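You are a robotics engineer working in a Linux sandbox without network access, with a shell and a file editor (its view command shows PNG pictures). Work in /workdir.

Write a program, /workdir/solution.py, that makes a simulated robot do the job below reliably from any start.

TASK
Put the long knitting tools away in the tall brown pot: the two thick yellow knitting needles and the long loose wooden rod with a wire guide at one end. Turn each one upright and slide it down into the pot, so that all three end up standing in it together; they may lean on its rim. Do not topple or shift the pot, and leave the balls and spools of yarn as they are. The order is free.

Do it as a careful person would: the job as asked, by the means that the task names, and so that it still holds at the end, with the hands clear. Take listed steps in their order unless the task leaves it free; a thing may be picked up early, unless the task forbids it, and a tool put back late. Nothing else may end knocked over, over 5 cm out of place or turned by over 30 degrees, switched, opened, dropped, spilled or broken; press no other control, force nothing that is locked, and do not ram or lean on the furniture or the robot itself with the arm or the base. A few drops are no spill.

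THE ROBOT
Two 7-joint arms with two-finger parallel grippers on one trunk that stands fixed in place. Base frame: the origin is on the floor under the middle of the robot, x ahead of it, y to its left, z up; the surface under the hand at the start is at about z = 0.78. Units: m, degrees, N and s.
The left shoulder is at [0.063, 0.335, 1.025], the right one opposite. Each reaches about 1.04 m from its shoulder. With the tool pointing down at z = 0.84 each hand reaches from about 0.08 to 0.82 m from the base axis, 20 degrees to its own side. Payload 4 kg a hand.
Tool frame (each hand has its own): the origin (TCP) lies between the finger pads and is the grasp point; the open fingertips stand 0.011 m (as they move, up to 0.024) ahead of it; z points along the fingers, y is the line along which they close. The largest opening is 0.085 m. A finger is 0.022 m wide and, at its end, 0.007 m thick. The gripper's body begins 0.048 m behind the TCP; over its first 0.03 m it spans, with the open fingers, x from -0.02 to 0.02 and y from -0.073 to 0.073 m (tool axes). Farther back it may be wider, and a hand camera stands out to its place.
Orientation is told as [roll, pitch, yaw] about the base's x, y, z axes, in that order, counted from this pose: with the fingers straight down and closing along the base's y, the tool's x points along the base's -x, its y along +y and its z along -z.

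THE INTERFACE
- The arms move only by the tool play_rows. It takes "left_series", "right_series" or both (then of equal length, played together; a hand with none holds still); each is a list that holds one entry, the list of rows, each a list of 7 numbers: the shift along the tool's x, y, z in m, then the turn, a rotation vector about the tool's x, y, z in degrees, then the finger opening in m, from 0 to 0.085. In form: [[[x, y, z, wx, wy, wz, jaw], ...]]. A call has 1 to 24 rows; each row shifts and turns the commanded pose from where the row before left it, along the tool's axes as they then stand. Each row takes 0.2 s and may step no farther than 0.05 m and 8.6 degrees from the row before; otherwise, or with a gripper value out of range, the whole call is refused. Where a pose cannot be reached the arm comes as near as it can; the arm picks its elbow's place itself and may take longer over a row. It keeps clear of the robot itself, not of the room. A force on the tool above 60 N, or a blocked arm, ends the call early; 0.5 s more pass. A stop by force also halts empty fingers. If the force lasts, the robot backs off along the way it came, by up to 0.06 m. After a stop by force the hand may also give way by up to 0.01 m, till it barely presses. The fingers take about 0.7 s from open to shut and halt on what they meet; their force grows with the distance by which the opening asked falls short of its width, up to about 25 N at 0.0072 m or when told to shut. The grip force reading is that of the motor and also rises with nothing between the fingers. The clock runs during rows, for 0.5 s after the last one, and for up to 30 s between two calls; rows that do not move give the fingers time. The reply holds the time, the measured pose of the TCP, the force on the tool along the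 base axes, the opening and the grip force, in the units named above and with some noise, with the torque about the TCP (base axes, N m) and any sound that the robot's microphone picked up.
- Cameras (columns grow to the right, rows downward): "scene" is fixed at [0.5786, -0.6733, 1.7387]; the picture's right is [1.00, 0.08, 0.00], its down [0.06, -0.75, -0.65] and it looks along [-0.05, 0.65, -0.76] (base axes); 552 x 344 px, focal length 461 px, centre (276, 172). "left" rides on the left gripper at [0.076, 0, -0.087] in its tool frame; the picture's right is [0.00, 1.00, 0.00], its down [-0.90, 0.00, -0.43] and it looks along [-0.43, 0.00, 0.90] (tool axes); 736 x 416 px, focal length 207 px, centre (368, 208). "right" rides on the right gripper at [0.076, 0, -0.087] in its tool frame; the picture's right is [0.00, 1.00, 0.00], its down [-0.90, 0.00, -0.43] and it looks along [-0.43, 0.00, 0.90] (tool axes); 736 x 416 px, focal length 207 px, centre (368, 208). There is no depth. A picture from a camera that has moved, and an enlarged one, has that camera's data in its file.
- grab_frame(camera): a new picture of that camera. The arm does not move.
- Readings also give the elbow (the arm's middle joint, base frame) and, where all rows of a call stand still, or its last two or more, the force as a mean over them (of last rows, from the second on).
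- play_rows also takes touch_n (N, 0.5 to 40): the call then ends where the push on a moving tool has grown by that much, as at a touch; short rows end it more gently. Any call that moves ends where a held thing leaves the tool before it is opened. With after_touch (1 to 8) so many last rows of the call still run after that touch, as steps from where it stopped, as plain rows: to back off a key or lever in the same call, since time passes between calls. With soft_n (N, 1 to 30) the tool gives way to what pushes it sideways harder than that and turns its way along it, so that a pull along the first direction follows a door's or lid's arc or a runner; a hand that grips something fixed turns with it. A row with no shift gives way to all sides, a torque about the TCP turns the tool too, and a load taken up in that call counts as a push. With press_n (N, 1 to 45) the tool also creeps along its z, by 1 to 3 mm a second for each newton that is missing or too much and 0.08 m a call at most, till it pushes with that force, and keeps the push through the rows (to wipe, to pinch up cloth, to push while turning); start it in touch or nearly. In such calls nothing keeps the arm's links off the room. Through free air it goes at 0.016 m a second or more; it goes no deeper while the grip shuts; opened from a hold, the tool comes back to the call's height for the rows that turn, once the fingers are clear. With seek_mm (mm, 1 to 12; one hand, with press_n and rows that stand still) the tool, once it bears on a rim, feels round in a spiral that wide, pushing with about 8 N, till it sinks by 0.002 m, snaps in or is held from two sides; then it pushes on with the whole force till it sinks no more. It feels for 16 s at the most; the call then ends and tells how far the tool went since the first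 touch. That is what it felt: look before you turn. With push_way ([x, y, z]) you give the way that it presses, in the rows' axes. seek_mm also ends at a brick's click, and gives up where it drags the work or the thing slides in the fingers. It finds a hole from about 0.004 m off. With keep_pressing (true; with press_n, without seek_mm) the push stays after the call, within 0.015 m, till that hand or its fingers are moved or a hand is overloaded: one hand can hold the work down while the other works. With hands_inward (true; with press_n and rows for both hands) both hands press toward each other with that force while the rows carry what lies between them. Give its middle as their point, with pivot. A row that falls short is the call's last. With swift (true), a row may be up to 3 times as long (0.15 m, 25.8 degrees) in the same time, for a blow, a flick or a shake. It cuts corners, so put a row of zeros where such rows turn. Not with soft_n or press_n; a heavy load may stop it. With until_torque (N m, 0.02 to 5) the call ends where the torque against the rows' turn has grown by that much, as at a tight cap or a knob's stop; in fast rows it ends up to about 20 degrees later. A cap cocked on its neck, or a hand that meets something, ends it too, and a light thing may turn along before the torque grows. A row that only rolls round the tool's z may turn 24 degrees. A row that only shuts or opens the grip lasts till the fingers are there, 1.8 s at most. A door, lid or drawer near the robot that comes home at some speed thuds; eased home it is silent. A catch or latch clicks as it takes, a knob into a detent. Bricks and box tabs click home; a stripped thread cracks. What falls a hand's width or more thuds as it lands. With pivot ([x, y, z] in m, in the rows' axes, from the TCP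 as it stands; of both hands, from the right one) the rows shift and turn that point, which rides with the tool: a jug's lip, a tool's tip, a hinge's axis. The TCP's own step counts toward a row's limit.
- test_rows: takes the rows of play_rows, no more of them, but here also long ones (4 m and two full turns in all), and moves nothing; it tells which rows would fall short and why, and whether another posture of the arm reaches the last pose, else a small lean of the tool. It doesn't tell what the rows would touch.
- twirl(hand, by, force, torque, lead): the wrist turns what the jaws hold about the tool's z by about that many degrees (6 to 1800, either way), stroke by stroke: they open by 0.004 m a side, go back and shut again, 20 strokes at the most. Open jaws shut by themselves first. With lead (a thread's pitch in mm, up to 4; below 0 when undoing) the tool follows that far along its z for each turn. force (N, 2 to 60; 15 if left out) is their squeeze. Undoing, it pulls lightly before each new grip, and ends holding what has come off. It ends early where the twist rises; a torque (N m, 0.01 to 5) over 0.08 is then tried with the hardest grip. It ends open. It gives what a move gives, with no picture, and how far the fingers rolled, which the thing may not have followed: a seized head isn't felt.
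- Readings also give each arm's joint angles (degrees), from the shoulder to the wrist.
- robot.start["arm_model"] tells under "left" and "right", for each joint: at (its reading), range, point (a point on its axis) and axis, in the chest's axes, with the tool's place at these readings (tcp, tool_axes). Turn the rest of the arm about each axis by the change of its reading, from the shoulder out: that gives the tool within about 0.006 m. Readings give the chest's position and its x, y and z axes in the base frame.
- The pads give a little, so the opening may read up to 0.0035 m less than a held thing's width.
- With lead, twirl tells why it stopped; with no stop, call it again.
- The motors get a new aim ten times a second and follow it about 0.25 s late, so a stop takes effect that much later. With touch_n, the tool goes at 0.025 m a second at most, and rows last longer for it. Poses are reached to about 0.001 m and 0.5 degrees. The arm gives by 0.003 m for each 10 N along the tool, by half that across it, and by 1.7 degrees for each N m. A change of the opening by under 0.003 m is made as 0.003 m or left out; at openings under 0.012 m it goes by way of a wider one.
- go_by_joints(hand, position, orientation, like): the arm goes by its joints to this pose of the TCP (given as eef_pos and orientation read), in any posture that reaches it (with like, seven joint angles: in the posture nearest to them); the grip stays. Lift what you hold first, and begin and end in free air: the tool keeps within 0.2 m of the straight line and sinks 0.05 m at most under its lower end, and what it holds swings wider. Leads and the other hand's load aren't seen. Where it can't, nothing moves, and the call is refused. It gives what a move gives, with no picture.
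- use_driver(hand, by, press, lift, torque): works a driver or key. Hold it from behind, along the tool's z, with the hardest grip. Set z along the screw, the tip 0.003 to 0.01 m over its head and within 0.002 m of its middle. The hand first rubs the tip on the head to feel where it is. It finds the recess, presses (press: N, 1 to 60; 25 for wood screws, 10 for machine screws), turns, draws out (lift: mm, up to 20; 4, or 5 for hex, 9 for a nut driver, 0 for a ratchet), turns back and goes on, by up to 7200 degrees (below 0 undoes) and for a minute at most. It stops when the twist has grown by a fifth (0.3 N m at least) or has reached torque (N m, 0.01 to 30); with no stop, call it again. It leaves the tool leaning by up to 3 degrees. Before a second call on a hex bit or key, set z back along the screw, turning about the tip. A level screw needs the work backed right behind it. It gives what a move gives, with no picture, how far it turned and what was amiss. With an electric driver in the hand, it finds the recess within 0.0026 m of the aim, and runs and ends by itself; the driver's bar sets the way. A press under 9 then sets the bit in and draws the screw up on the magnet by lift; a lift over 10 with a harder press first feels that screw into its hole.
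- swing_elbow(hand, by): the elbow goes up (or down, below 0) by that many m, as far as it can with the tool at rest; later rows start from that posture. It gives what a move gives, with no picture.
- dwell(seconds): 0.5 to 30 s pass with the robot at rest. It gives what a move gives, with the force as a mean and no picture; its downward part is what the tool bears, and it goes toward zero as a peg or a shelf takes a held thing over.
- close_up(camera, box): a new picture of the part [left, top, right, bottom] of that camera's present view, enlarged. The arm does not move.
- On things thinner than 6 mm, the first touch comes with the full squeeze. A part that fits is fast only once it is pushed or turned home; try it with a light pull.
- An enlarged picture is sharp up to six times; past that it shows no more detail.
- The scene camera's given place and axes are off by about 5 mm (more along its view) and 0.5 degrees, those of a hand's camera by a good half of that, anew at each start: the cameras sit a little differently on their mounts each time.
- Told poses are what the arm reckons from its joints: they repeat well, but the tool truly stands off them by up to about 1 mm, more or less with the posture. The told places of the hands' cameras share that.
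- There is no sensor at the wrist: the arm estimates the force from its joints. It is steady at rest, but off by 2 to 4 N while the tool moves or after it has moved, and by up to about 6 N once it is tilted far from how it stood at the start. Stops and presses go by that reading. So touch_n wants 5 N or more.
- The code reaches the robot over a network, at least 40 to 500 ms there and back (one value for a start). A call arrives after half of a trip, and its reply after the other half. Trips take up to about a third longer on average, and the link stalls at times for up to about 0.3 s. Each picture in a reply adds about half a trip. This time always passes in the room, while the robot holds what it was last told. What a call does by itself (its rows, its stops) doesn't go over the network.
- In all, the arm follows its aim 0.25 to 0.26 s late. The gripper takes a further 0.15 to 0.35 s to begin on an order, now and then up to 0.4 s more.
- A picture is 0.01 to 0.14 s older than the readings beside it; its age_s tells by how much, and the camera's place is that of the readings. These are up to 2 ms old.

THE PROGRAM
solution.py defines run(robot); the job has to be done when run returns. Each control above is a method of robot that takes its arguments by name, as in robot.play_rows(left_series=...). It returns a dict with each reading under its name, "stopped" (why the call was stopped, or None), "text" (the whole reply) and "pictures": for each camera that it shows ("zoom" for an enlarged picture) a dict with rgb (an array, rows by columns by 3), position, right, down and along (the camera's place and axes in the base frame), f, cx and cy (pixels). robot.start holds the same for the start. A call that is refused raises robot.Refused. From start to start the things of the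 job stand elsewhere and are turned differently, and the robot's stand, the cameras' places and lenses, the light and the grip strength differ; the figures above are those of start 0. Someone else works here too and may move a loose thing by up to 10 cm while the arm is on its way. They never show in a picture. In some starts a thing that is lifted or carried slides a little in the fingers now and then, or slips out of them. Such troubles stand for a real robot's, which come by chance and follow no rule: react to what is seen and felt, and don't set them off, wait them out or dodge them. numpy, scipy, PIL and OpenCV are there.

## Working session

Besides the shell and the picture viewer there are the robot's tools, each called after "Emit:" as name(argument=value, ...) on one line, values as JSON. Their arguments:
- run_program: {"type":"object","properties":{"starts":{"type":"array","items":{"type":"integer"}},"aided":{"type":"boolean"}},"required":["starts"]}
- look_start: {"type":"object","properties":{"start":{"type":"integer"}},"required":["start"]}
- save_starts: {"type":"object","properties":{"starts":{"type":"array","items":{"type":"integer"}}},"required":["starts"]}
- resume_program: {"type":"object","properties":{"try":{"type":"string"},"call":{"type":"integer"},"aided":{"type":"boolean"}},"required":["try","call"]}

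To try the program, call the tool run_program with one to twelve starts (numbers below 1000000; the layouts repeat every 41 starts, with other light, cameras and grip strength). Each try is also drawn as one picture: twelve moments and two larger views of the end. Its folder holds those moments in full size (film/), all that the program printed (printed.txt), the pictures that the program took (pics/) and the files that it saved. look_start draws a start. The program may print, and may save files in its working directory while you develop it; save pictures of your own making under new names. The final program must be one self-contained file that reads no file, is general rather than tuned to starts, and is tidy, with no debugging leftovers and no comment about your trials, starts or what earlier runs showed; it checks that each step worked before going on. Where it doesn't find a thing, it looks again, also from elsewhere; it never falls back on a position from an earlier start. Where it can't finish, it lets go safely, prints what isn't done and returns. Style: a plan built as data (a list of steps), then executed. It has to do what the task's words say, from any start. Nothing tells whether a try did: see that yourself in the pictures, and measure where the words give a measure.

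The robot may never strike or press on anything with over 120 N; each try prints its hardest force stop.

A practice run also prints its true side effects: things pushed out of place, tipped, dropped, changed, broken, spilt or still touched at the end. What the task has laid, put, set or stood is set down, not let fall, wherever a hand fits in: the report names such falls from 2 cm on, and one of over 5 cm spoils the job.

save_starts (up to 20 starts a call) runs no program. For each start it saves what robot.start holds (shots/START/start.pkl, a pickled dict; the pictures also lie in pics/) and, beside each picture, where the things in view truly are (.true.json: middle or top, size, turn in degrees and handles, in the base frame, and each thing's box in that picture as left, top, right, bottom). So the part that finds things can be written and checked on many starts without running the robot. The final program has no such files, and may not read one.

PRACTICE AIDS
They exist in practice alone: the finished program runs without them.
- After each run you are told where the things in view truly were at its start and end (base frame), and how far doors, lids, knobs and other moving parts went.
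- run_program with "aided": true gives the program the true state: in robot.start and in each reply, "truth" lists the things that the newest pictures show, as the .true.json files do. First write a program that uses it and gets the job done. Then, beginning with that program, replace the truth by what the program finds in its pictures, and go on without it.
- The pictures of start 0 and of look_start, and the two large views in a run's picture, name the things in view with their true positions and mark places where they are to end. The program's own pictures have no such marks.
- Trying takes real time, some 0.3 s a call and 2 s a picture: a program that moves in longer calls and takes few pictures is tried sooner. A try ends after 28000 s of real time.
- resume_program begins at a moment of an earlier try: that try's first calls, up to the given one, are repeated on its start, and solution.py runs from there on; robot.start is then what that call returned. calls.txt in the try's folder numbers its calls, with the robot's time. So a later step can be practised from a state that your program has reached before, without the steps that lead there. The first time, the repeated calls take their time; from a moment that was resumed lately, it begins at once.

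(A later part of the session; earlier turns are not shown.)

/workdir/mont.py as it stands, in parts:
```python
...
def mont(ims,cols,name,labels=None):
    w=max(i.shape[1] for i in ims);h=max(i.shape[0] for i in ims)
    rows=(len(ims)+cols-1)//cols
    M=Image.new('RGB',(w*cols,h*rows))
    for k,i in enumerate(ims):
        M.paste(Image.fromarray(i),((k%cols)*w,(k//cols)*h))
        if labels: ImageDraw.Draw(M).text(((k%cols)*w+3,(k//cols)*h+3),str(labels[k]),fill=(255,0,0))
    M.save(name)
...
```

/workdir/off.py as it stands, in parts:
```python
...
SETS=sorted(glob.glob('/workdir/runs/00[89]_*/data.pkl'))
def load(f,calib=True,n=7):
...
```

View /workdir/v/a.png

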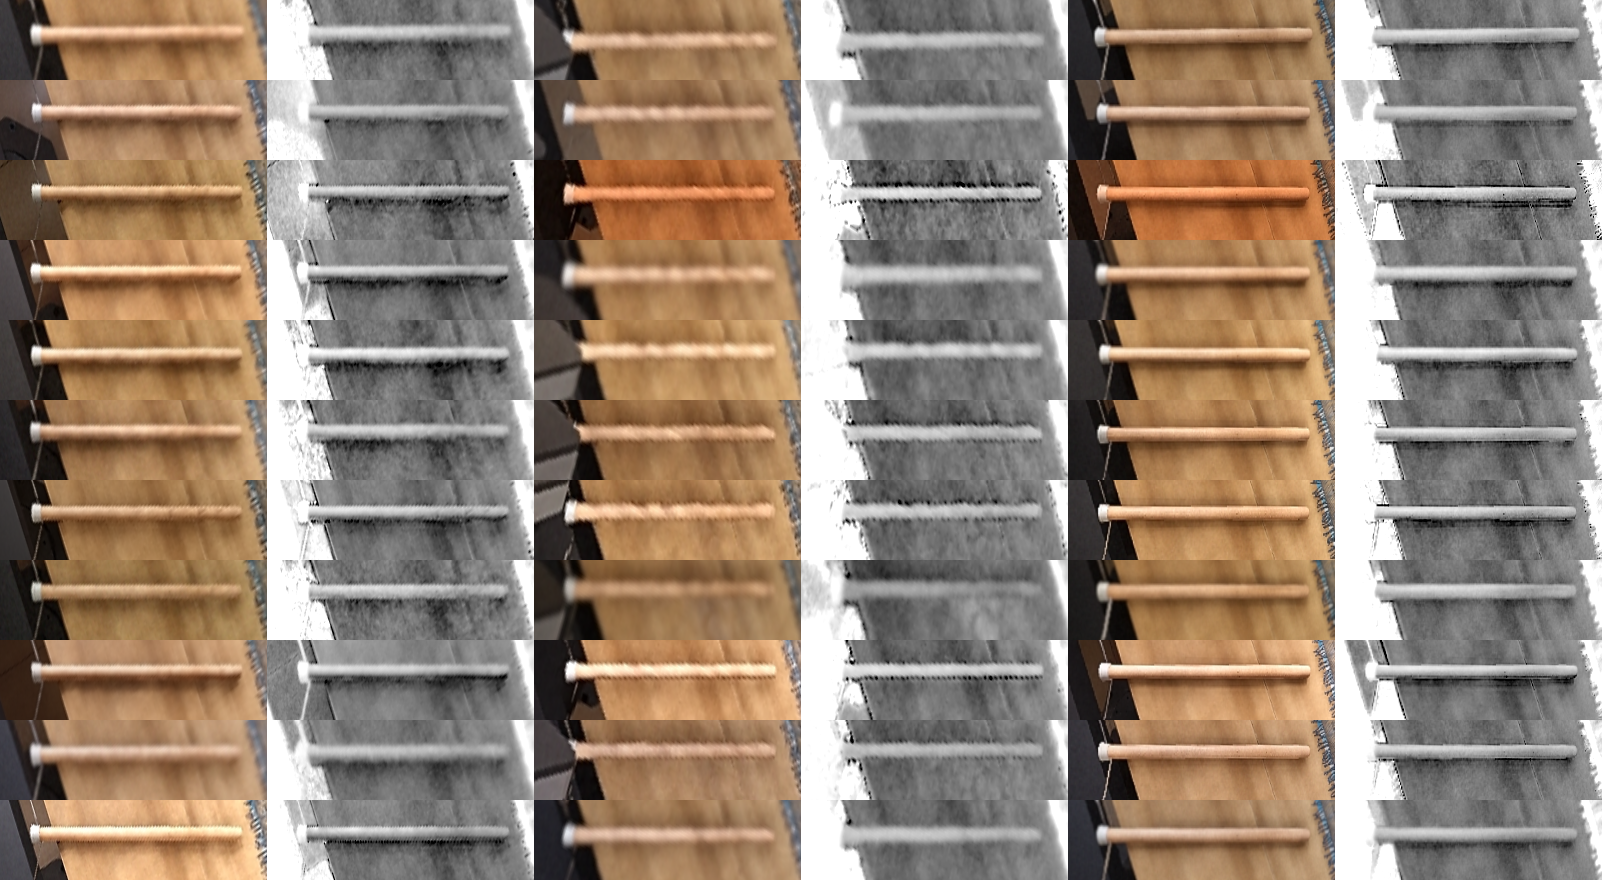

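```bash
cd /workdir; ls; ls src runs | head -60; cat src/a_head.py src/b_geom.py
```

```text
__pycache__
kin0.py
lib0.py
mm.py
mont.py
off.py
pics
runs
shots
solution.py
src
start0
t1.py
t2.py
t3.py
t4.py
tl.py
v
runs:
003_start0
004_start0
005_start0
006_start0
007_start0
008_start0
009_start1
009_start10
009_start11
009_start16
009_start19
009_start2
009_start23
009_start25
009_start3
009_start30
009_start6
009_start9

src:
a_head.py
b_geom.py
c_arm.py
d_view.py
f_body.py
z_collect.py
"""Stand the two knitting needles and the wooden rod in the tall pot.

One hand takes a tool near one end, turns it upright and lowers it to the floor of the pot, while the
other hand's camera measures the pot and how the tool sits in the fingers. All places come from the
hand cameras; every move is checked first against a sphere model of the arms.
"""
import itertools
import warnings
from dataclasses import dataclass

import cv2
import numpy as np
from scipy.optimize import least_squares
from scipy.spatial import cKDTree
from scipy.spatial.transform import Rotation

HANDS = ("left", "right")
UP = np.array([0.0, 0.0, 1.0])
TOOL_AT_REST = np.diag([-1.0, 1.0, -1.0])
CAMERA_PLACE = np.array([0.076, 0.0, -0.087])
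CAMERA_PITCH = 25.6
OPEN = 0.085
FINGERTIP = 0.024
FINGER_HALF_WIDTH = 0.011

TABLE = 0.78
CLUTTER = TABLE + 0.11
POT_OUTER, POT_INNER = 0.045, 0.041
POT_FLOOR, POT_RIM = TABLE + 0.005, TABLE + 0.2


@dataclass(frozen=True)
class Kind:
    """A sort of long tool; `knob` is its largest radius at the lower end, `guide` the reach of its wires."""
    name: str
    length: float
    radius: float
    knob: float
    guide: float


NEEDLE = Kind("knitting needle", length=0.402, radius=0.0035, knob=0.007, guide=0.0)
ROD = Kind("wooden rod", length=0.3, radius=0.007, knob=0.007, guide=0.056)


class Setback(Exception):
    """A step did not work out."""


# ---------------------------------------------------------------- geometry

def norm(v):
    return np.linalg.norm(v, axis=-1)


def unit(v):
    v = np.asarray(v, float)
    return v / (norm(v)[..., None] + 1e-12)


def level(v):
    return np.asarray(v) * (1.0, 1.0, 0.0)


def heading(degrees):
    angle = np.radians(degrees)
    return np.stack([np.cos(angle), np.sin(angle), np.zeros_like(angle)], -1)


def turn(axis, degrees):
    return Rotation.from_rotvec(unit(axis) * np.radians(degrees)).as_matrix()


def frame(z, x_hint):
    """Axes (as columns) with the given z and with x as near to the hint as can be."""
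    y = unit(np.cross(z, x_hint))
    return np.stack([np.cross(y, unit(z)), y, unit(z)], -1)


def between(a, b, spacing):
    return np.linspace(a, b, int(norm(np.subtract(b, a)) / spacing) + 2)


def poses_between(start, end, step=0.045, degrees=8.0):
    """Evenly spaced poses on the straight way from one pose to another, without the first."""
    (p0, r0), (p1, r1) = start, end
    swing = Rotation.from_matrix(r0.T @ r1).as_rotvec()
    count = int(max(norm(p1 - p0) / step, np.degrees(norm(swing)) / degrees)) + 1
    return [(p0 + s * (p1 - p0), r0 @ Rotation.from_rotvec(s * swing).as_matrix())
            for s in np.arange(1, count + 1) / count]


@dataclass
class Stick:
    """A long tool as a line from the end that goes into the pot to the other."""
    kind: Kind
    foot: np.ndarray
    top: np.ndarray

    @property
    def axis(self):
        return unit(self.top - self.foot)

    @property
    def middle(self):
        return (self.top + self.foot) / 2

    def reversed(self):
        return Stick(self.kind, self.top, self.foot)

    def moved(self, shift, axes=np.eye(3)):
        return Stick(self.kind, axes @ self.foot + shift, axes @ self.top + shift)

    def seen_from(self, position, axes):
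        return self.moved(-axes.T @ position, axes.T)

    def at_height(self, z):
        return self.foot + self.axis * (z - self.foot[2]) / self.axis[2]

    def distance(self, points):
        along = np.clip((points - self.foot) @ self.axis, 0, norm(self.top - self.foot))
        return norm(points - self.foot - along[..., None] * self.axis)

    def spheres(self, spacing=0.008):
        """Rows of x, y, z, radius; the wire guide counts as a disc, since its roll is not known."""
        rows = [(*p, self.kind.radius) for p in between(self.foot, self.top, spacing)]
        rows.append((*(self.foot + self.kind.knob * self.axis), self.kind.knob))
        if self.kind.guide:
            across = frame(self.axis, (0.31, 0.59, 0.74))
            for share, spoke in itertools.product((0.5, 1.0), heading(np.arange(0, 360, 30))):
                place = self.top + share * self.kind.guide * across @ spoke + (share - 0.7) * 0.03 * self.axis
                rows.append((*place, 0.008))
        return np.array(rows)
```

```bash
cd /workdir; cat src/c_arm.py src/d_view.py
```

```text
# ---------------------------------------------------------------- the arms

def hand_spheres(jaw):
    """The hand at a finger opening, as rows of x, y, z, radius in the tool frame."""
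    tip = FINGERTIP - 0.057 + np.sqrt(0.057 ** 2 - (jaw / 2 - 0.006) ** 2)
    rows = [(0, 0, z, 0.04) for z in (-0.125, -0.16, -0.195, -0.23)]
    rows += [(0, 0, -0.27, 0.048), (0.084, 0, -0.104, 0.02), (0.055, 0, -0.118, 0.012),
             (-0.044, 0, -0.104, 0.024), (0, 0, -0.07, 0.022)]
    for side in (-1, 1):
        rows += [(0.06, side * 0.026, -0.158, 0.027), (0, side * 0.022, -0.088, 0.023)]
        rows += [(x, side * (jaw / 2 + 0.005), tip - back, 0.005)
                 for x in (-0.007, 0.007) for back in (0.004, 0.014, 0.026)]
        knuckle = np.array([0, side * (0.055 + 0.12 * jaw), -0.066 - 0.27 * jaw])
        joint = np.array([0, side * (0.021 + 0.55 * jaw), tip - 0.05])
        rows += [(*p, 0.013) for p in np.linspace(knuckle, joint, 4)]
        rows.append((0, side * (jaw / 2 + 0.009), tip - 0.04, 0.012))
    return np.array(rows)


def carried(spheres, positions, axes):
    """Spheres given in the tool frame, placed at one tool pose or at many."""
    centres = np.asarray(positions)[..., None, :] + spheres[:, :3] @ np.swapaxes(axes, -1, -2)
    return np.concatenate([centres, np.broadcast_to(spheres[:, 3:], (*centres.shape[:-1], 1))], -1)


class Arm:
    """Kinematics of one arm, for many postures (rows of joint angles in degrees) at once."""
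    UPPER, FORE = 7, 7

    def __init__(self, start, hand):
        model = start["arm_model"][hand]
        chest, chest_axes = np.array(start["chest position"]), np.array(start["chest axes"])
        self.zero = np.array(model["at"])
        self.low, self.high = np.array(model["range"]).T
        self.points = np.array(model["point"]) @ chest_axes + chest
        self.axes = unit(np.array(model["axis"]) @ chest_axes)
        self.tcp = np.array(model["tcp"]) @ chest_axes + chest
        self.tool = Rotation.from_matrix((np.array(model["tool_axes"]) @ chest_axes).T).as_matrix()
        self.shoulder = self.points[1]

    def forward(self, q):
        """Tool positions, tool axes, joint places and joint axes."""
        q = np.atleast_2d(q)
        rot, shift = np.tile(np.eye(3), (len(q), 1, 1)), np.zeros((len(q), 3))
        places, axes = [], []
        for point, axis, angle in zip(self.points, self.axes, np.radians(q - self.zero).T):
            places.append(rot @ point + shift)
            axes.append(rot @ axis)
            rot = rot @ Rotation.from_rotvec(angle[:, None] * axis).as_matrix()
            shift = places[-1] - rot @ point
        return rot @ self.tcp + shift, rot @ self.tool, np.stack(places, 1), np.stack(axes, 1)

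    def solve(self, positions, axes, q, rounds=40):
        """Least-motion postures from q to the tool poses, and whether they reach them."""
        q = np.array(np.atleast_2d(q), float)
        for _ in range(rounds):
            tcp, tool, places, joint_axes = self.forward(q)
            swing = Rotation.from_matrix(axes @ np.swapaxes(tool, 1, 2)).as_rotvec()
            error = np.concatenate([positions - tcp, 0.3 * swing], 1)
            rates = np.concatenate([np.cross(joint_axes, tcp[:, None] - places), 0.3 * joint_axes], 2)
            damped = np.swapaxes(rates, 1, 2) @ rates + 4e-4 * np.eye(6)
            step = np.degrees(rates @ np.linalg.solve(damped, error[..., None]))[..., 0]
            step *= np.minimum(1, 25 / (np.abs(step).max(1, keepdims=True) + 1e-9))
            q = np.clip(q + step, self.low + 4, self.high - 4)
        return q, norm(error) < 0.002

    def postures(self, positions, axes, now):
        """Several postures for each tool pose: the pose's index and the joint angles."""
        positions, axes = np.reshape(positions, (-1, 3)), np.reshape(axes, (-1, 3, 3))
        seeds = [now] + [(a, 25, b, 80, c, 60, d) for a, b, c in ((0, 0, 0), (50, 40, -50), (-40, -40, 50))
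                         for d in (-90, 90)]
        index = np.repeat(np.arange(len(positions)), len(seeds))
        q, reached = self.solve(positions[index], axes[index], np.tile(seeds, (len(positions), 1)))
        return index[reached], q[reached]

    def follow(self, q, poses):
        """The postures that rows through these tool poses lead to, and whether they go smoothly."""
        trail, smooth = [np.atleast_2d(q)], True
        for position, axes in poses:
            q, reached = self.solve(position, axes, trail[-1], rounds=6)
            smooth = smooth & reached & (np.abs(q - trail[-1]).max(1) < 25)
            trail.append(q)
        return np.stack(trail, 1), smooth

    def strain(self, q):
        """A cost that grows near joint limits, a straight wrist or elbow, and for a low elbow."""
        q = np.atleast_2d(q)
        room = np.minimum(q - self.low, self.high - q)
        near = np.clip(1 - room / 25, 0, 1) ** 2
        straight = np.clip(1 - np.abs(q[:, [3, 5]]) / 35, 0, 1) ** 2
        places = self.forward(q)[2]
        reach = unit(places[:, 5] - places[:, 1])
        elbow = unit(np.cross(np.cross(reach, places[:, 3] - places[:, 1]), reach))
        sideways = np.abs(np.sum(elbow * unit(np.cross(UP, reach)), 1))
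        low = np.clip((self.shoulder[2] + 0.15 - places[:, 3, 2]) / 0.15, 0, None)
        return near.sum(1) + straight.sum(1) + 0.5 * sideways ** 2 + low

    def spheres(self, q, tool_spheres):
        """Upper arm, forearm and whatever rides on the tool, for each posture."""
        tcp, tool, places, _ = self.forward(q)
        upper = np.linspace(places[:, 1], places[:, 3], self.UPPER, axis=1)
        fore = np.linspace(places[:, 3], places[:, 5], self.FORE, axis=1)
        links = np.concatenate([upper, fore], 1)
        links = np.concatenate([links, np.full((*links.shape[:2], 1), 0.058)], 2)
        return np.concatenate([links, carried(tool_spheres, tcp, tool)], 1)


class Obstacles:
    """Spheres to keep away from, above a floor."""
    FAR = 0.1

    def __init__(self, spheres, floor):
        self.floor = floor
        self.groups = [(cKDTree(spheres[spheres[:, 3] == r, :3]), r) for r in np.unique(spheres[:, 3])]

    def gaps(self, spheres):
        """The free distance around each sphere."""
        centres, radii = spheres[..., :3], spheres[..., 3]
        nearest = centres[..., 2] - self.floor
        for tree, radius in self.groups:
            nearest = np.minimum(nearest, tree.query(centres, distance_upper_bound=0.17 + radius)[0] - radius)
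        return np.minimum(nearest - radii, self.FAR)

    def arm_gap(self, arm, q, tool_spheres):
        """The least free distance for each posture, also from the arm's own links and the bench's sides."""
        body = arm.spheres(q, tool_spheres)
        own = np.concatenate([body[:, :arm.UPPER], body[:, :1] - (0, 0, 0.1, 0), body[:, :1] - (0, 0, 0.2, 0)], 1)
        tool = body[:, arm.UPPER + arm.FORE:]
        folded = norm(own[:, :, None, :3] - tool[:, None, :, :3]) - own[:, :, None, 3] - tool[:, None, :, 3]
        sides = 0.6 - np.abs(body[..., 1]) - body[..., 3] + np.clip(0.3 - body[..., 0], 0, None)
        return np.minimum.reduce([self.gaps(body).min(1), folded.min((1, 2)), sides.min(1)])


def joint_way(arm, start, goal, gap_of, margin=0.04):
    """Postures that lead from start to goal in straight pieces which keep the margin, or None."""
    need = min(margin, *(gap_of(np.array([start, goal])) - 0.004))

    def clear(a, b):
        return gap_of(between(a, b, 4.0)).min() >= need

    if clear(start, goal):
        return [goal]
    dice = np.random.default_rng(0)
    vias = start + dice.uniform(0, 1, (900, 1)) * (goal - start) + dice.normal(0, 1, (900, 7)) * dice.uniform(5, 45, (900, 1))
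    vias = np.clip(vias, arm.low + 10, arm.high - 10)
    vias = vias[gap_of(vias) >= need + 0.005]
    vias = vias[np.argsort(norm(vias - start) + norm(vias - goal))][:150]
    first, last = [], []
    for via in vias:
        from_start, to_goal = clear(start, via), clear(via, goal)
        if from_start and to_goal:
            return [via, goal]
        first += [via] * bool(from_start)
        last += [via] * bool(to_goal)
    pairs = sorted(itertools.product(first, last), key=lambda pair: norm(pair[0] - pair[1]))
    return next(([a, b, goal] for a, b in pairs[:60] if clear(a, b)), None)


# ---------------------------------------------------------------- pictures

class View:
    """A picture with its camera. `mount` is the correction that all pictures of that camera share."""
    COARSE = 4

    def __init__(self, picture, camera, mount, body):
        self.rgb = np.asarray(picture["rgb"])
        self.camera, self.mount = camera, mount
        self.f, self.centre = picture["f"], np.array([picture["cx"], picture["cy"]]) - 0.5
        self.told_position = np.array(picture["position"])
        self.told_axes = Rotation.from_matrix(np.array([picture[k] for k in ("right", "down", "along")]).T).as_matrix()
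        self.size = np.array(self.rgb.shape[1::-1])
        self.logs = np.log(self.rgb.astype(np.float32) + 14)
        self.robot_range = self._range_to(body)

    def _range_to(self, spheres):
        """How far each (coarse) pixel looks before it meets the robot."""
        columns, rows = (np.arange(self.COARSE / 2, n + self.COARSE / 2, self.COARSE) for n in self.size)
        rays = self.rays(np.stack(np.meshgrid(columns, rows), -1)) @ self.told_axes.T
        return range_to_spheres(self.told_position, rays, spheres)

    def pose(self, mount=None):
        mount = self.mount if mount is None else mount
        return (self.told_position + self.told_axes @ mount[:3],
                self.told_axes @ Rotation.from_rotvec(mount[3:]).as_matrix())

    @property
    def position(self):
        return self.pose()[0]

    def rays(self, pixels):
        """Directions in the camera's own axes."""
        return unit(np.concatenate([(pixels - self.centre) / self.f, np.ones_like(pixels[..., :1])], -1))

    def project(self, points):
        position, axes = self.pose()
        local = (points - position) @ axes
        return self.centre + self.f * local[..., :2] / np.maximum(local[..., 2:], 1e-4)

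    def sees(self, points):
        pixels = self.project(points)
        inside = np.all((pixels > 1) & (pixels < self.size - 2), -1)
        cell = (np.clip(pixels, 0, self.size - 1) // self.COARSE).astype(int)
        return inside & (self.robot_range[cell[..., 1], cell[..., 0]] > norm(points - self.position))

    def sample(self, image, points):
        """The image's values at a two-dimensional array of points."""
        pixels = np.clip(self.project(points), -10, 5000).astype(np.float32)
        return cv2.remap(image, pixels, None, cv2.INTER_LINEAR, borderMode=cv2.BORDER_REPLICATE)


def range_to_spheres(origin, rays, spheres):
    """The distance along each ray to the first sphere; spheres that touch the origin do not count."""
    offsets = (spheres[:, :3] - origin).astype(np.float32)
    beyond = norm(offsets) > spheres[:, 3] + 0.012
    offsets, radii = offsets[beyond], spheres[beyond, 3].astype(np.float32) + 0.002
    along = rays.astype(np.float32) @ offsets.T
    hit = (along > 0) & (along ** 2 > norm(offsets) ** 2 - radii ** 2)
    return np.where(hit, along - radii, np.inf).min(-1)


class Calibration:
    """Finds how the hand cameras sit on their mounts, from features that several pictures share."""
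    SPREAD = np.array([0.003] * 3 + [np.radians(0.4)] * 3)

    def __init__(self):
        self.mounts = {hand: np.zeros(6) for hand in HANDS}
        self.known, self.pairs = [], []

    def add(self, view):
        free = cv2.erode(np.isinf(view.robot_range).astype(np.uint8), np.ones((5, 5), np.uint8))
        free = cv2.resize(free, tuple(view.size), interpolation=cv2.INTER_NEAREST)
        finder = cv2.SIFT_create(1500, contrastThreshold=0.02, enable_precise_upscale=True)
        spots, marks = finder.detectAndCompute(cv2.cvtColor(view.rgb, cv2.COLOR_RGB2GRAY), free)
        if len(spots) < 20:
            return
        rays = view.rays(np.array([spot.pt for spot in spots]))
        for other, other_rays, other_marks in self.known:
            if norm(view.position - other.position) < 0.04:
                continue
            matches = np.array([(a.queryIdx, a.trainIdx) for a, b in cv2.BFMatcher().knnMatch(marks, other_marks, 2)
                                if a.distance < 0.75 * b.distance], int).reshape(-1, 2)
            pair = (view, rays[matches[:, 0]], other, other_rays[matches[:, 1]])
            fitting = np.flatnonzero(np.abs(self._misses(pair, self.mounts)) < 0.035)
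            if len(fitting) >= 12:
                chosen = np.random.default_rng(0).permutation(fitting)[:60]
                self.pairs.append((view, pair[1][chosen], other, pair[3][chosen]))
        self.known.append((view, rays, marks))

    @staticmethod
    def _misses(pair, mounts):
        """The angles by which matched rays miss each other."""
        view, rays, other, other_rays = pair
        (p0, a0), (p1, a1) = view.pose(mounts[view.camera]), other.pose(mounts[other.camera])
        n0, n1 = np.cross(p1 - p0, rays @ a0.T), np.cross(p1 - p0, other_rays @ a1.T)
        return np.sum(n0 * (other_rays @ a1.T), 1) / np.sqrt(norm(n0) ** 2 + norm(n1) ** 2 + 1e-12)

    def solve(self):
        def residuals(x):
            mounts = dict(zip(HANDS, x.reshape(2, 6) * self.SPREAD))
            return np.concatenate([x] + [self._misses(pair, mounts) / 0.002 for pair in self.pairs])

        guess = np.concatenate([self.mounts[hand] / self.SPREAD for hand in HANDS])
        rough = least_squares(residuals, guess, loss="soft_l1", max_nfev=15).x
        fine = least_squares(residuals, rough, loss="cauchy", f_scale=1.5, max_nfev=15).x
        for hand, mount in zip(HANDS, fine.reshape(2, 6) * self.SPREAD):
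            self.mounts[hand][:] = mount
```

```bash
cd /workdir; cat src/f_body.py src/z_collect.py off.py mont.py
```

```text
# ---------------------------------------------------------------- moving and looking

class Body:
    """The robot, with what it knows of its own state and of the things around it."""

    def __init__(self, robot):
        self.robot, self.now = robot, robot.start
        self.arms = {hand: Arm(robot.start, hand) for hand in HANDS}
        self.jaw = {hand: OPEN for hand in HANDS}
        self.load = {hand: None for hand in HANDS}
        self.calibration = Calibration()
        self.pot, self.standing = None, []

    def pose(self, hand):
        turned = Rotation.from_euler("xyz", self.now[hand + "_orientation"], degrees=True).as_matrix()
        return np.array(self.now[hand + "_eef_pos"]), turned @ TOOL_AT_REST

    def joints(self, hand):
        return np.array(self.now[hand + "_joint angles"])

    def width(self, hand):
        return self.now[hand + "_width"]

    def tool_spheres(self, hand):
        spheres, load = hand_spheres(self.width(hand)), self.load[hand]
        return spheres if load is None else np.vstack([spheres, load.spheres(0.012)])

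    def arm_spheres(self, hand, tool_spheres):
        arm = self.arms[hand]
        links = arm.spheres(self.joints(hand), tool_spheres)[0, :arm.UPPER + arm.FORE]
        column = [(*(arm.shoulder - drop * UP), 0.058) for drop in (0.07, 0.14, 0.21)]
        return np.vstack([links, column, carried(tool_spheres, *self.pose(hand))])

    def pot_spheres(self):
        wall = (POT_OUTER + POT_INNER) / 2 * heading(np.arange(0, 360, 6))
        return np.array([(*(self.pot + spot + z * UP), 0.002) for spot in wall
                         for z in between([TABLE], [POT_RIM - 0.002], 0.006)[:, 0]])

    def obstacles(self, hand, floor=CLUTTER, extra=(), other_arm=True):
        """All that this hand's arm has to keep away from."""
        parts = [[(0.0, 0.0, z, 0.05) for z in np.arange(TABLE, 1.9, 0.03)], *extra]
        if other_arm:
            parts.append(self.arm_spheres(other(hand), hand_spheres(self.width(other(hand)))) + (0, 0, 0, 0.02))
        if self.pot is not None:
            parts += [self.pot_spheres()] + [stick.spheres(0.004) for stick in self.standing]
        return Obstacles(np.vstack(parts), floor)

    def _took(self, hand, reply):
        """Takes in a reply and checks that a held tool is still there."""
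        self.now = reply
        load = self.load[hand]
        if load is not None and self.width(hand) < load.kind.radius:
            self.load[hand] = None
            raise Setback(f"the {load.kind.name} slipped out of the {hand} hand")
        return reply["stopped"]

    def play(self, hand, poses, **options):
        """Leads the tool through poses by rows; returns why it was stopped, if it was."""
        trail = [self.pose(hand), *poses]
        rows = [[*(r0.T @ (p1 - p0)), *Rotation.from_matrix(r0.T @ r1).as_rotvec(degrees=True), self.jaw[hand]]
                for (p0, r0), (p1, r1) in zip(trail, trail[1:])]
        for first in range(0, len(rows), 24):
            series = {hand + "_series": [np.array(rows[first:first + 24]).tolist()]}
            stopped = self._took(hand, self.robot.play_rows(**series, **options))
            if stopped:
                return stopped
        return None

    def move(self, hand, position, axes, step=0.03):
        """A straight move that has to arrive."""
        stopped = self.play(hand, poses_between(self.pose(hand), (position, axes), step))
        if stopped or norm(self.pose(hand)[0] - position) > 0.008:
            raise Setback(f"the {hand} hand did not arrive ({stopped or 'it fell short'})")

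    def feel(self, hand, position, axes, step):
        """A straight move that ends at a touch; returns the distance that is left."""
        self.play(hand, poses_between(self.pose(hand), (position, axes), step), touch_n=6)
        return norm(self.pose(hand)[0] - position)

    def grip(self, hand, opening):
        self.jaw[hand] = opening
        self.play(hand, [self.pose(hand)] * 2)

    def gap_function(self, hand):
        arm, around, tool = self.arms[hand], self.obstacles(hand), self.tool_spheres(hand)
        return lambda q: around.arm_gap(arm, q, tool)

    def travel(self, hand, goals):
        """Goes through free air to the first of these postures that has a clear way; returns its index."""
        arm, gap_of = self.arms[hand], self.gap_function(hand)
        for index, goal in enumerate(goals[:6]):
            way = joint_way(arm, self.joints(hand), goal, gap_of)
            if way is not None:
                for a, b in zip([self.joints(hand), *way], way):
                    pieces = np.linspace(a, b, int(np.abs(b - a).max() / 50) + 2)
                    for begin, end in zip(pieces, pieces[1:]):
                        self._piece(hand, begin, end, gap_of)
                return index
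        raise Setback(f"no clear way for the {hand} arm")

    def _piece(self, hand, begin, end, gap_of):
        arm = self.arms[hand]
        positions, axes, _, _ = arm.forward(between(begin, end, 2.5))
        with warnings.catch_warnings(action="ignore"):
            orientation = Rotation.from_matrix(axes[-1] @ TOOL_AT_REST).as_euler("xyz", degrees=True)
        try:
            stopped = self._took(hand, self.robot.go_by_joints(
                hand=hand, position=positions[-1].tolist(), orientation=orientation.tolist(), like=end.tolist()))
        except self.robot.Refused:
            print("REFUSED", hand, begin, end)  # DEV
            marks = [self.pose(hand), *zip(positions[1:], axes[1:])]
            poses = [pose for a, b in zip(marks, marks[1:]) for pose in poses_between(a, b)]
            trail, smooth = arm.follow(self.joints(hand), poses)
            if not smooth[0] or gap_of(trail[0]).min() < min(0.015, gap_of(trail[0, 0])[0] - 0.004):
                raise Setback(f"the {hand} arm found no way") from None
            stopped = self.play(hand, poses)
        if stopped:
            raise Setback(f"the {hand} arm was stopped ({stopped})")

    def view_of(self, picture, hand):
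        body = np.vstack([self.arm_spheres(h, hand_spheres(self.width(h))) for h in HANDS])
        return View(picture, hand, self.calibration.mounts[hand], body)

    def picture(self, hand):
        return self.view_of(self.robot.grab_frame(camera=hand)["pictures"][hand], hand)

    def aim(self, hand, eyes, targets, costs=0.0):
        """Takes the hand's camera to the handiest of these places from which it sees the target points."""
        arm, now = self.arms[hand], self.joints(hand)
        eyes, centre = np.reshape(eyes, (-1, 3)), np.mean(targets, 0)
        own = hand_spheres(self.width(hand))
        others = self.arm_spheres(other(hand), hand_spheres(self.width(other(hand))))
        poses, fees = [], []
        for eye, cost in zip(eyes, np.broadcast_to(costs, len(eyes))):
            rays = unit(targets - eye)
            hidden = np.mean(range_to_spheres(eye, rays, others) < norm(targets - eye))
            for roll in range(0, 360, 45):
                lens = frame(centre - eye, UP + 0.01 * heading(0)) @ turn(UP, roll) @ turn((0, 1, 0), -10)
                axes = lens @ turn((0, 1, 0), CAMERA_PITCH)
                local = rays @ lens
                shown = ((np.abs(local[:, 0]) < 0.95 * local[:, 2]) & (np.abs(local[:, 1]) < 1.6 * local[:, 2])
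                         & np.isinf(range_to_spheres(CAMERA_PLACE, rays @ axes, own)))
                poses.append((eye - axes @ CAMERA_PLACE, axes))
                fees.append(cost + 5 * (1 - shown.mean() + hidden))
        index, q = arm.postures(*map(np.array, zip(*poses)), now)
        gap = self.gap_function(hand)(q) if len(q) else np.zeros(0)
        usable = gap > 0.035
        if not usable.any():
            raise Setback(f"no place for the {hand} camera")
        index, q, gap = index[usable], q[usable], gap[usable]
        cost = np.array(fees)[index] + arm.strain(q) + norm(q - now) / 200 - 8 * gap
        self.travel(hand, q[np.argsort(cost)][::2])
        self._took(hand, self.robot.dwell(seconds=0.5))


def other(hand):
    return HANDS[hand == "left"]


import pickle
np.set_printoptions(precision=3,suppress=True,linewidth=200)
def run(robot):
    b=Body(robot); out={'truth':robot.start['truth'],'views':[]}
    pot=np.array([x for x in robot.start['truth'] if 'pot' in x['name']][0]['centre']); off=pot-[.44,-.16,.88]; b.pot=level(pot)
    def keep(tag,v): out['views'].append((tag,v.camera,dict(rgb=v.rgb,f=v.f,cx=v.centre[0]+.5,cy=v.centre[1]+.5,position=v.told_position,right=v.told_axes[:,0],down=v.told_axes[:,1],along=v.told_axes[:,2]),np.vstack([b.arm_spheres(h, hand_spheres(b.width(h))) for h in HANDS]),b.now.get('truth'))); print(tag,v.camera,b.now['clock'],b.joints(v.camera),v.position)
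    for h in HANDS: keep('start',b.view_of(robot.start['pictures'][h],h))
    def patch(c,r): return np.array([np.array(c)+[x,y,0] for x in(-r,0,r) for y in (-r,0,r)])
    for h,s in(('left',1),('right',-1)):
        b.aim(h,[[.5,s*.22,1.3]],patch([.5,0,.8],.2)); keep('over',b.picture(h))
        b.aim(h,[[.7,s*.2,1.22]],patch([.82,0,.8],.2)); keep('over',b.picture(h))
    b.aim('left',[[.40+off[0],.2+off[1],1.22]],np.array([b.pot+UP*z for z in(.95,1.1,1.3)])); keep('obs',b.picture('left'))
    for tag,c,u,tilt,h in(('needle',np.array([.8,-.045,.85])+off,heading(45),45,'right'),('rod',np.array([.3,.07,.79])+off,heading(25),10,'right')):
        z=np.sin(np.radians(tilt))*u-np.cos(np.radians(tilt))*UP; R=frame(z,u); p=c+.17*UP-.05*z
        i,q=b.arms[h].postures(p,R,b.joints(h)); q=q[np.argsort(b.arms[h].strain(q)+norm(q-b.joints(h))/200)]
        b.travel(h,q)
        for s in(-1,1,0):
            b.move(h,p+s*.05*R[:,1],R); keep(tag,b.picture(h))
        if tag=='needle': b.aim('left',[[.45,.42,1.3]],patch([.5,0,.8],.2))
    pickle.dump(out,open('data.pkl','wb'))
import pickle,glob,time,numpy as np,os
np.set_printoptions(precision=3,suppress=True,linewidth=200)
def core(parts=('a_head','b_geom','c_arm','d_view','e_find')):
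    g={'__name__':'__main__'}
    for p in parts:
        f=f'/workdir/src/{p}.py'
        if os.path.exists(f): exec(compile(open(f).read(),f,'exec'),g)
    return g
G=core(); globals().update({k:v for k,v in G.items() if not k.startswith('__')})
SETS=sorted(glob.glob('/workdir/runs/00[89]_*/data.pkl'))
def load(f,calib=True,n=7):
    d=pickle.load(open(f,'rb')); cal=Calibration(); V=[]
    for tag,cam,pic,body,truth in d['views']:
        v=View(pic,cam,cal.mounts[cam],body); v.tag=tag; V.append(v)
    c=f.replace('data.pkl','mount.pkl')
    if calib=='cache' and os.path.exists(c):
        for h,m in pickle.load(open(c,'rb')).items(): cal.mounts[h][:]=m
    elif calib:
        for v in V[:n]: cal.add(v)
        cal.solve(); pickle.dump(cal.mounts,open(c,'wb'))
    pot=np.array([x for x in d['truth'] if 'pot' in x['name']][0]['centre'])
    return V,cal,pot-[.44,-.16,.88]
import pickle,numpy as np,sys
from PIL import Image,ImageDraw
def mont(ims,cols,name,labels=None):
    w=max(i.shape[1] for i in ims);h=max(i.shape[0] for i in ims)
    rows=(len(ims)+cols-1)//cols
    M=Image.new('RGB',(w*cols,h*rows))
    for k,i in enumerate(ims):
        M.paste(Image.fromarray(i),((k%cols)*w,(k//cols)*h))
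        if labels: ImageDraw.Draw(M).text(((k%cols)*w+3,(k//cols)*h+3),str(labels[k]),fill=(255,0,0))
    M.save(name)
if __name__=='__main__':
    for g in range(3):
        ss=range(g*12,min(31,g*12+12))
        mont([pickle.load(open(f'shots/{s}/start.pkl','rb'))['pictures']['scene']['rgb'] for s in ss],3,f'v/scene{g}.png',list(ss))
```

```bash
cd /workdir; cat > t5.py <<'EOF'
from off import *
from mont import mont
V,cal,off=load(SETS[3],'cache')
print(SETS[3],off)
mont([v.rgb for v in V[:6]],2,'v/a.png',[v.tag+str(i) for i,v in enumerate(V)])
mont([v.rgb for v in V[6:12]],2,'v/b.png',[v.tag+str(i+6) for i,v in enumerate(V[6:])])
import pickle
d=pickle.load(open(SETS[3],'rb'))
for t in d['truth']: print(t)
EOF
python3 t5.py
```

```text
/workdir/runs/009_start16/data.pkl [ 0.   -0.05  0.  ]
{'name': 'thick knitting needle', 'centre': [0.864, -0.032, 0.862], 'size': [0.016, 0.007, 0.402], 'yaw': 137.0, 'tilt': 92, 'foot_top_z': [0.85, 0.873]}
{'name': 'needle pot', 'centre': [0.44, -0.21, 0.88], 'size': [0.09, 0.09, 0.2], 'yaw': -90.0, 'tilt': 0, 'foot_top_z': [0.78, 0.98]}
{'name': 'thick knitting needle', 'centre': [0.837, -0.053, 0.844], 'size': [0.016, 0.007, 0.402], 'yaw': -48.0, 'tilt': 105, 'foot_top_z': [0.786, 0.903]}
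{'name': 'thread-guide mast', 'centre': [0.326, 0.034, 0.785], 'size': [0.112, 0.017, 0.319], 'yaw': -65.0, 'tilt': 90, 'foot_top_z': [0.768, 0.803]}
{'name': 'ball of ladder ribbon', 'centre': [0.613, 0.054, 0.833], 'size': [0.109, 0.082, 0.084], 'yaw': 75.0, 'tilt': 91, 'foot_top_z': [0.791, 0.874]}
```

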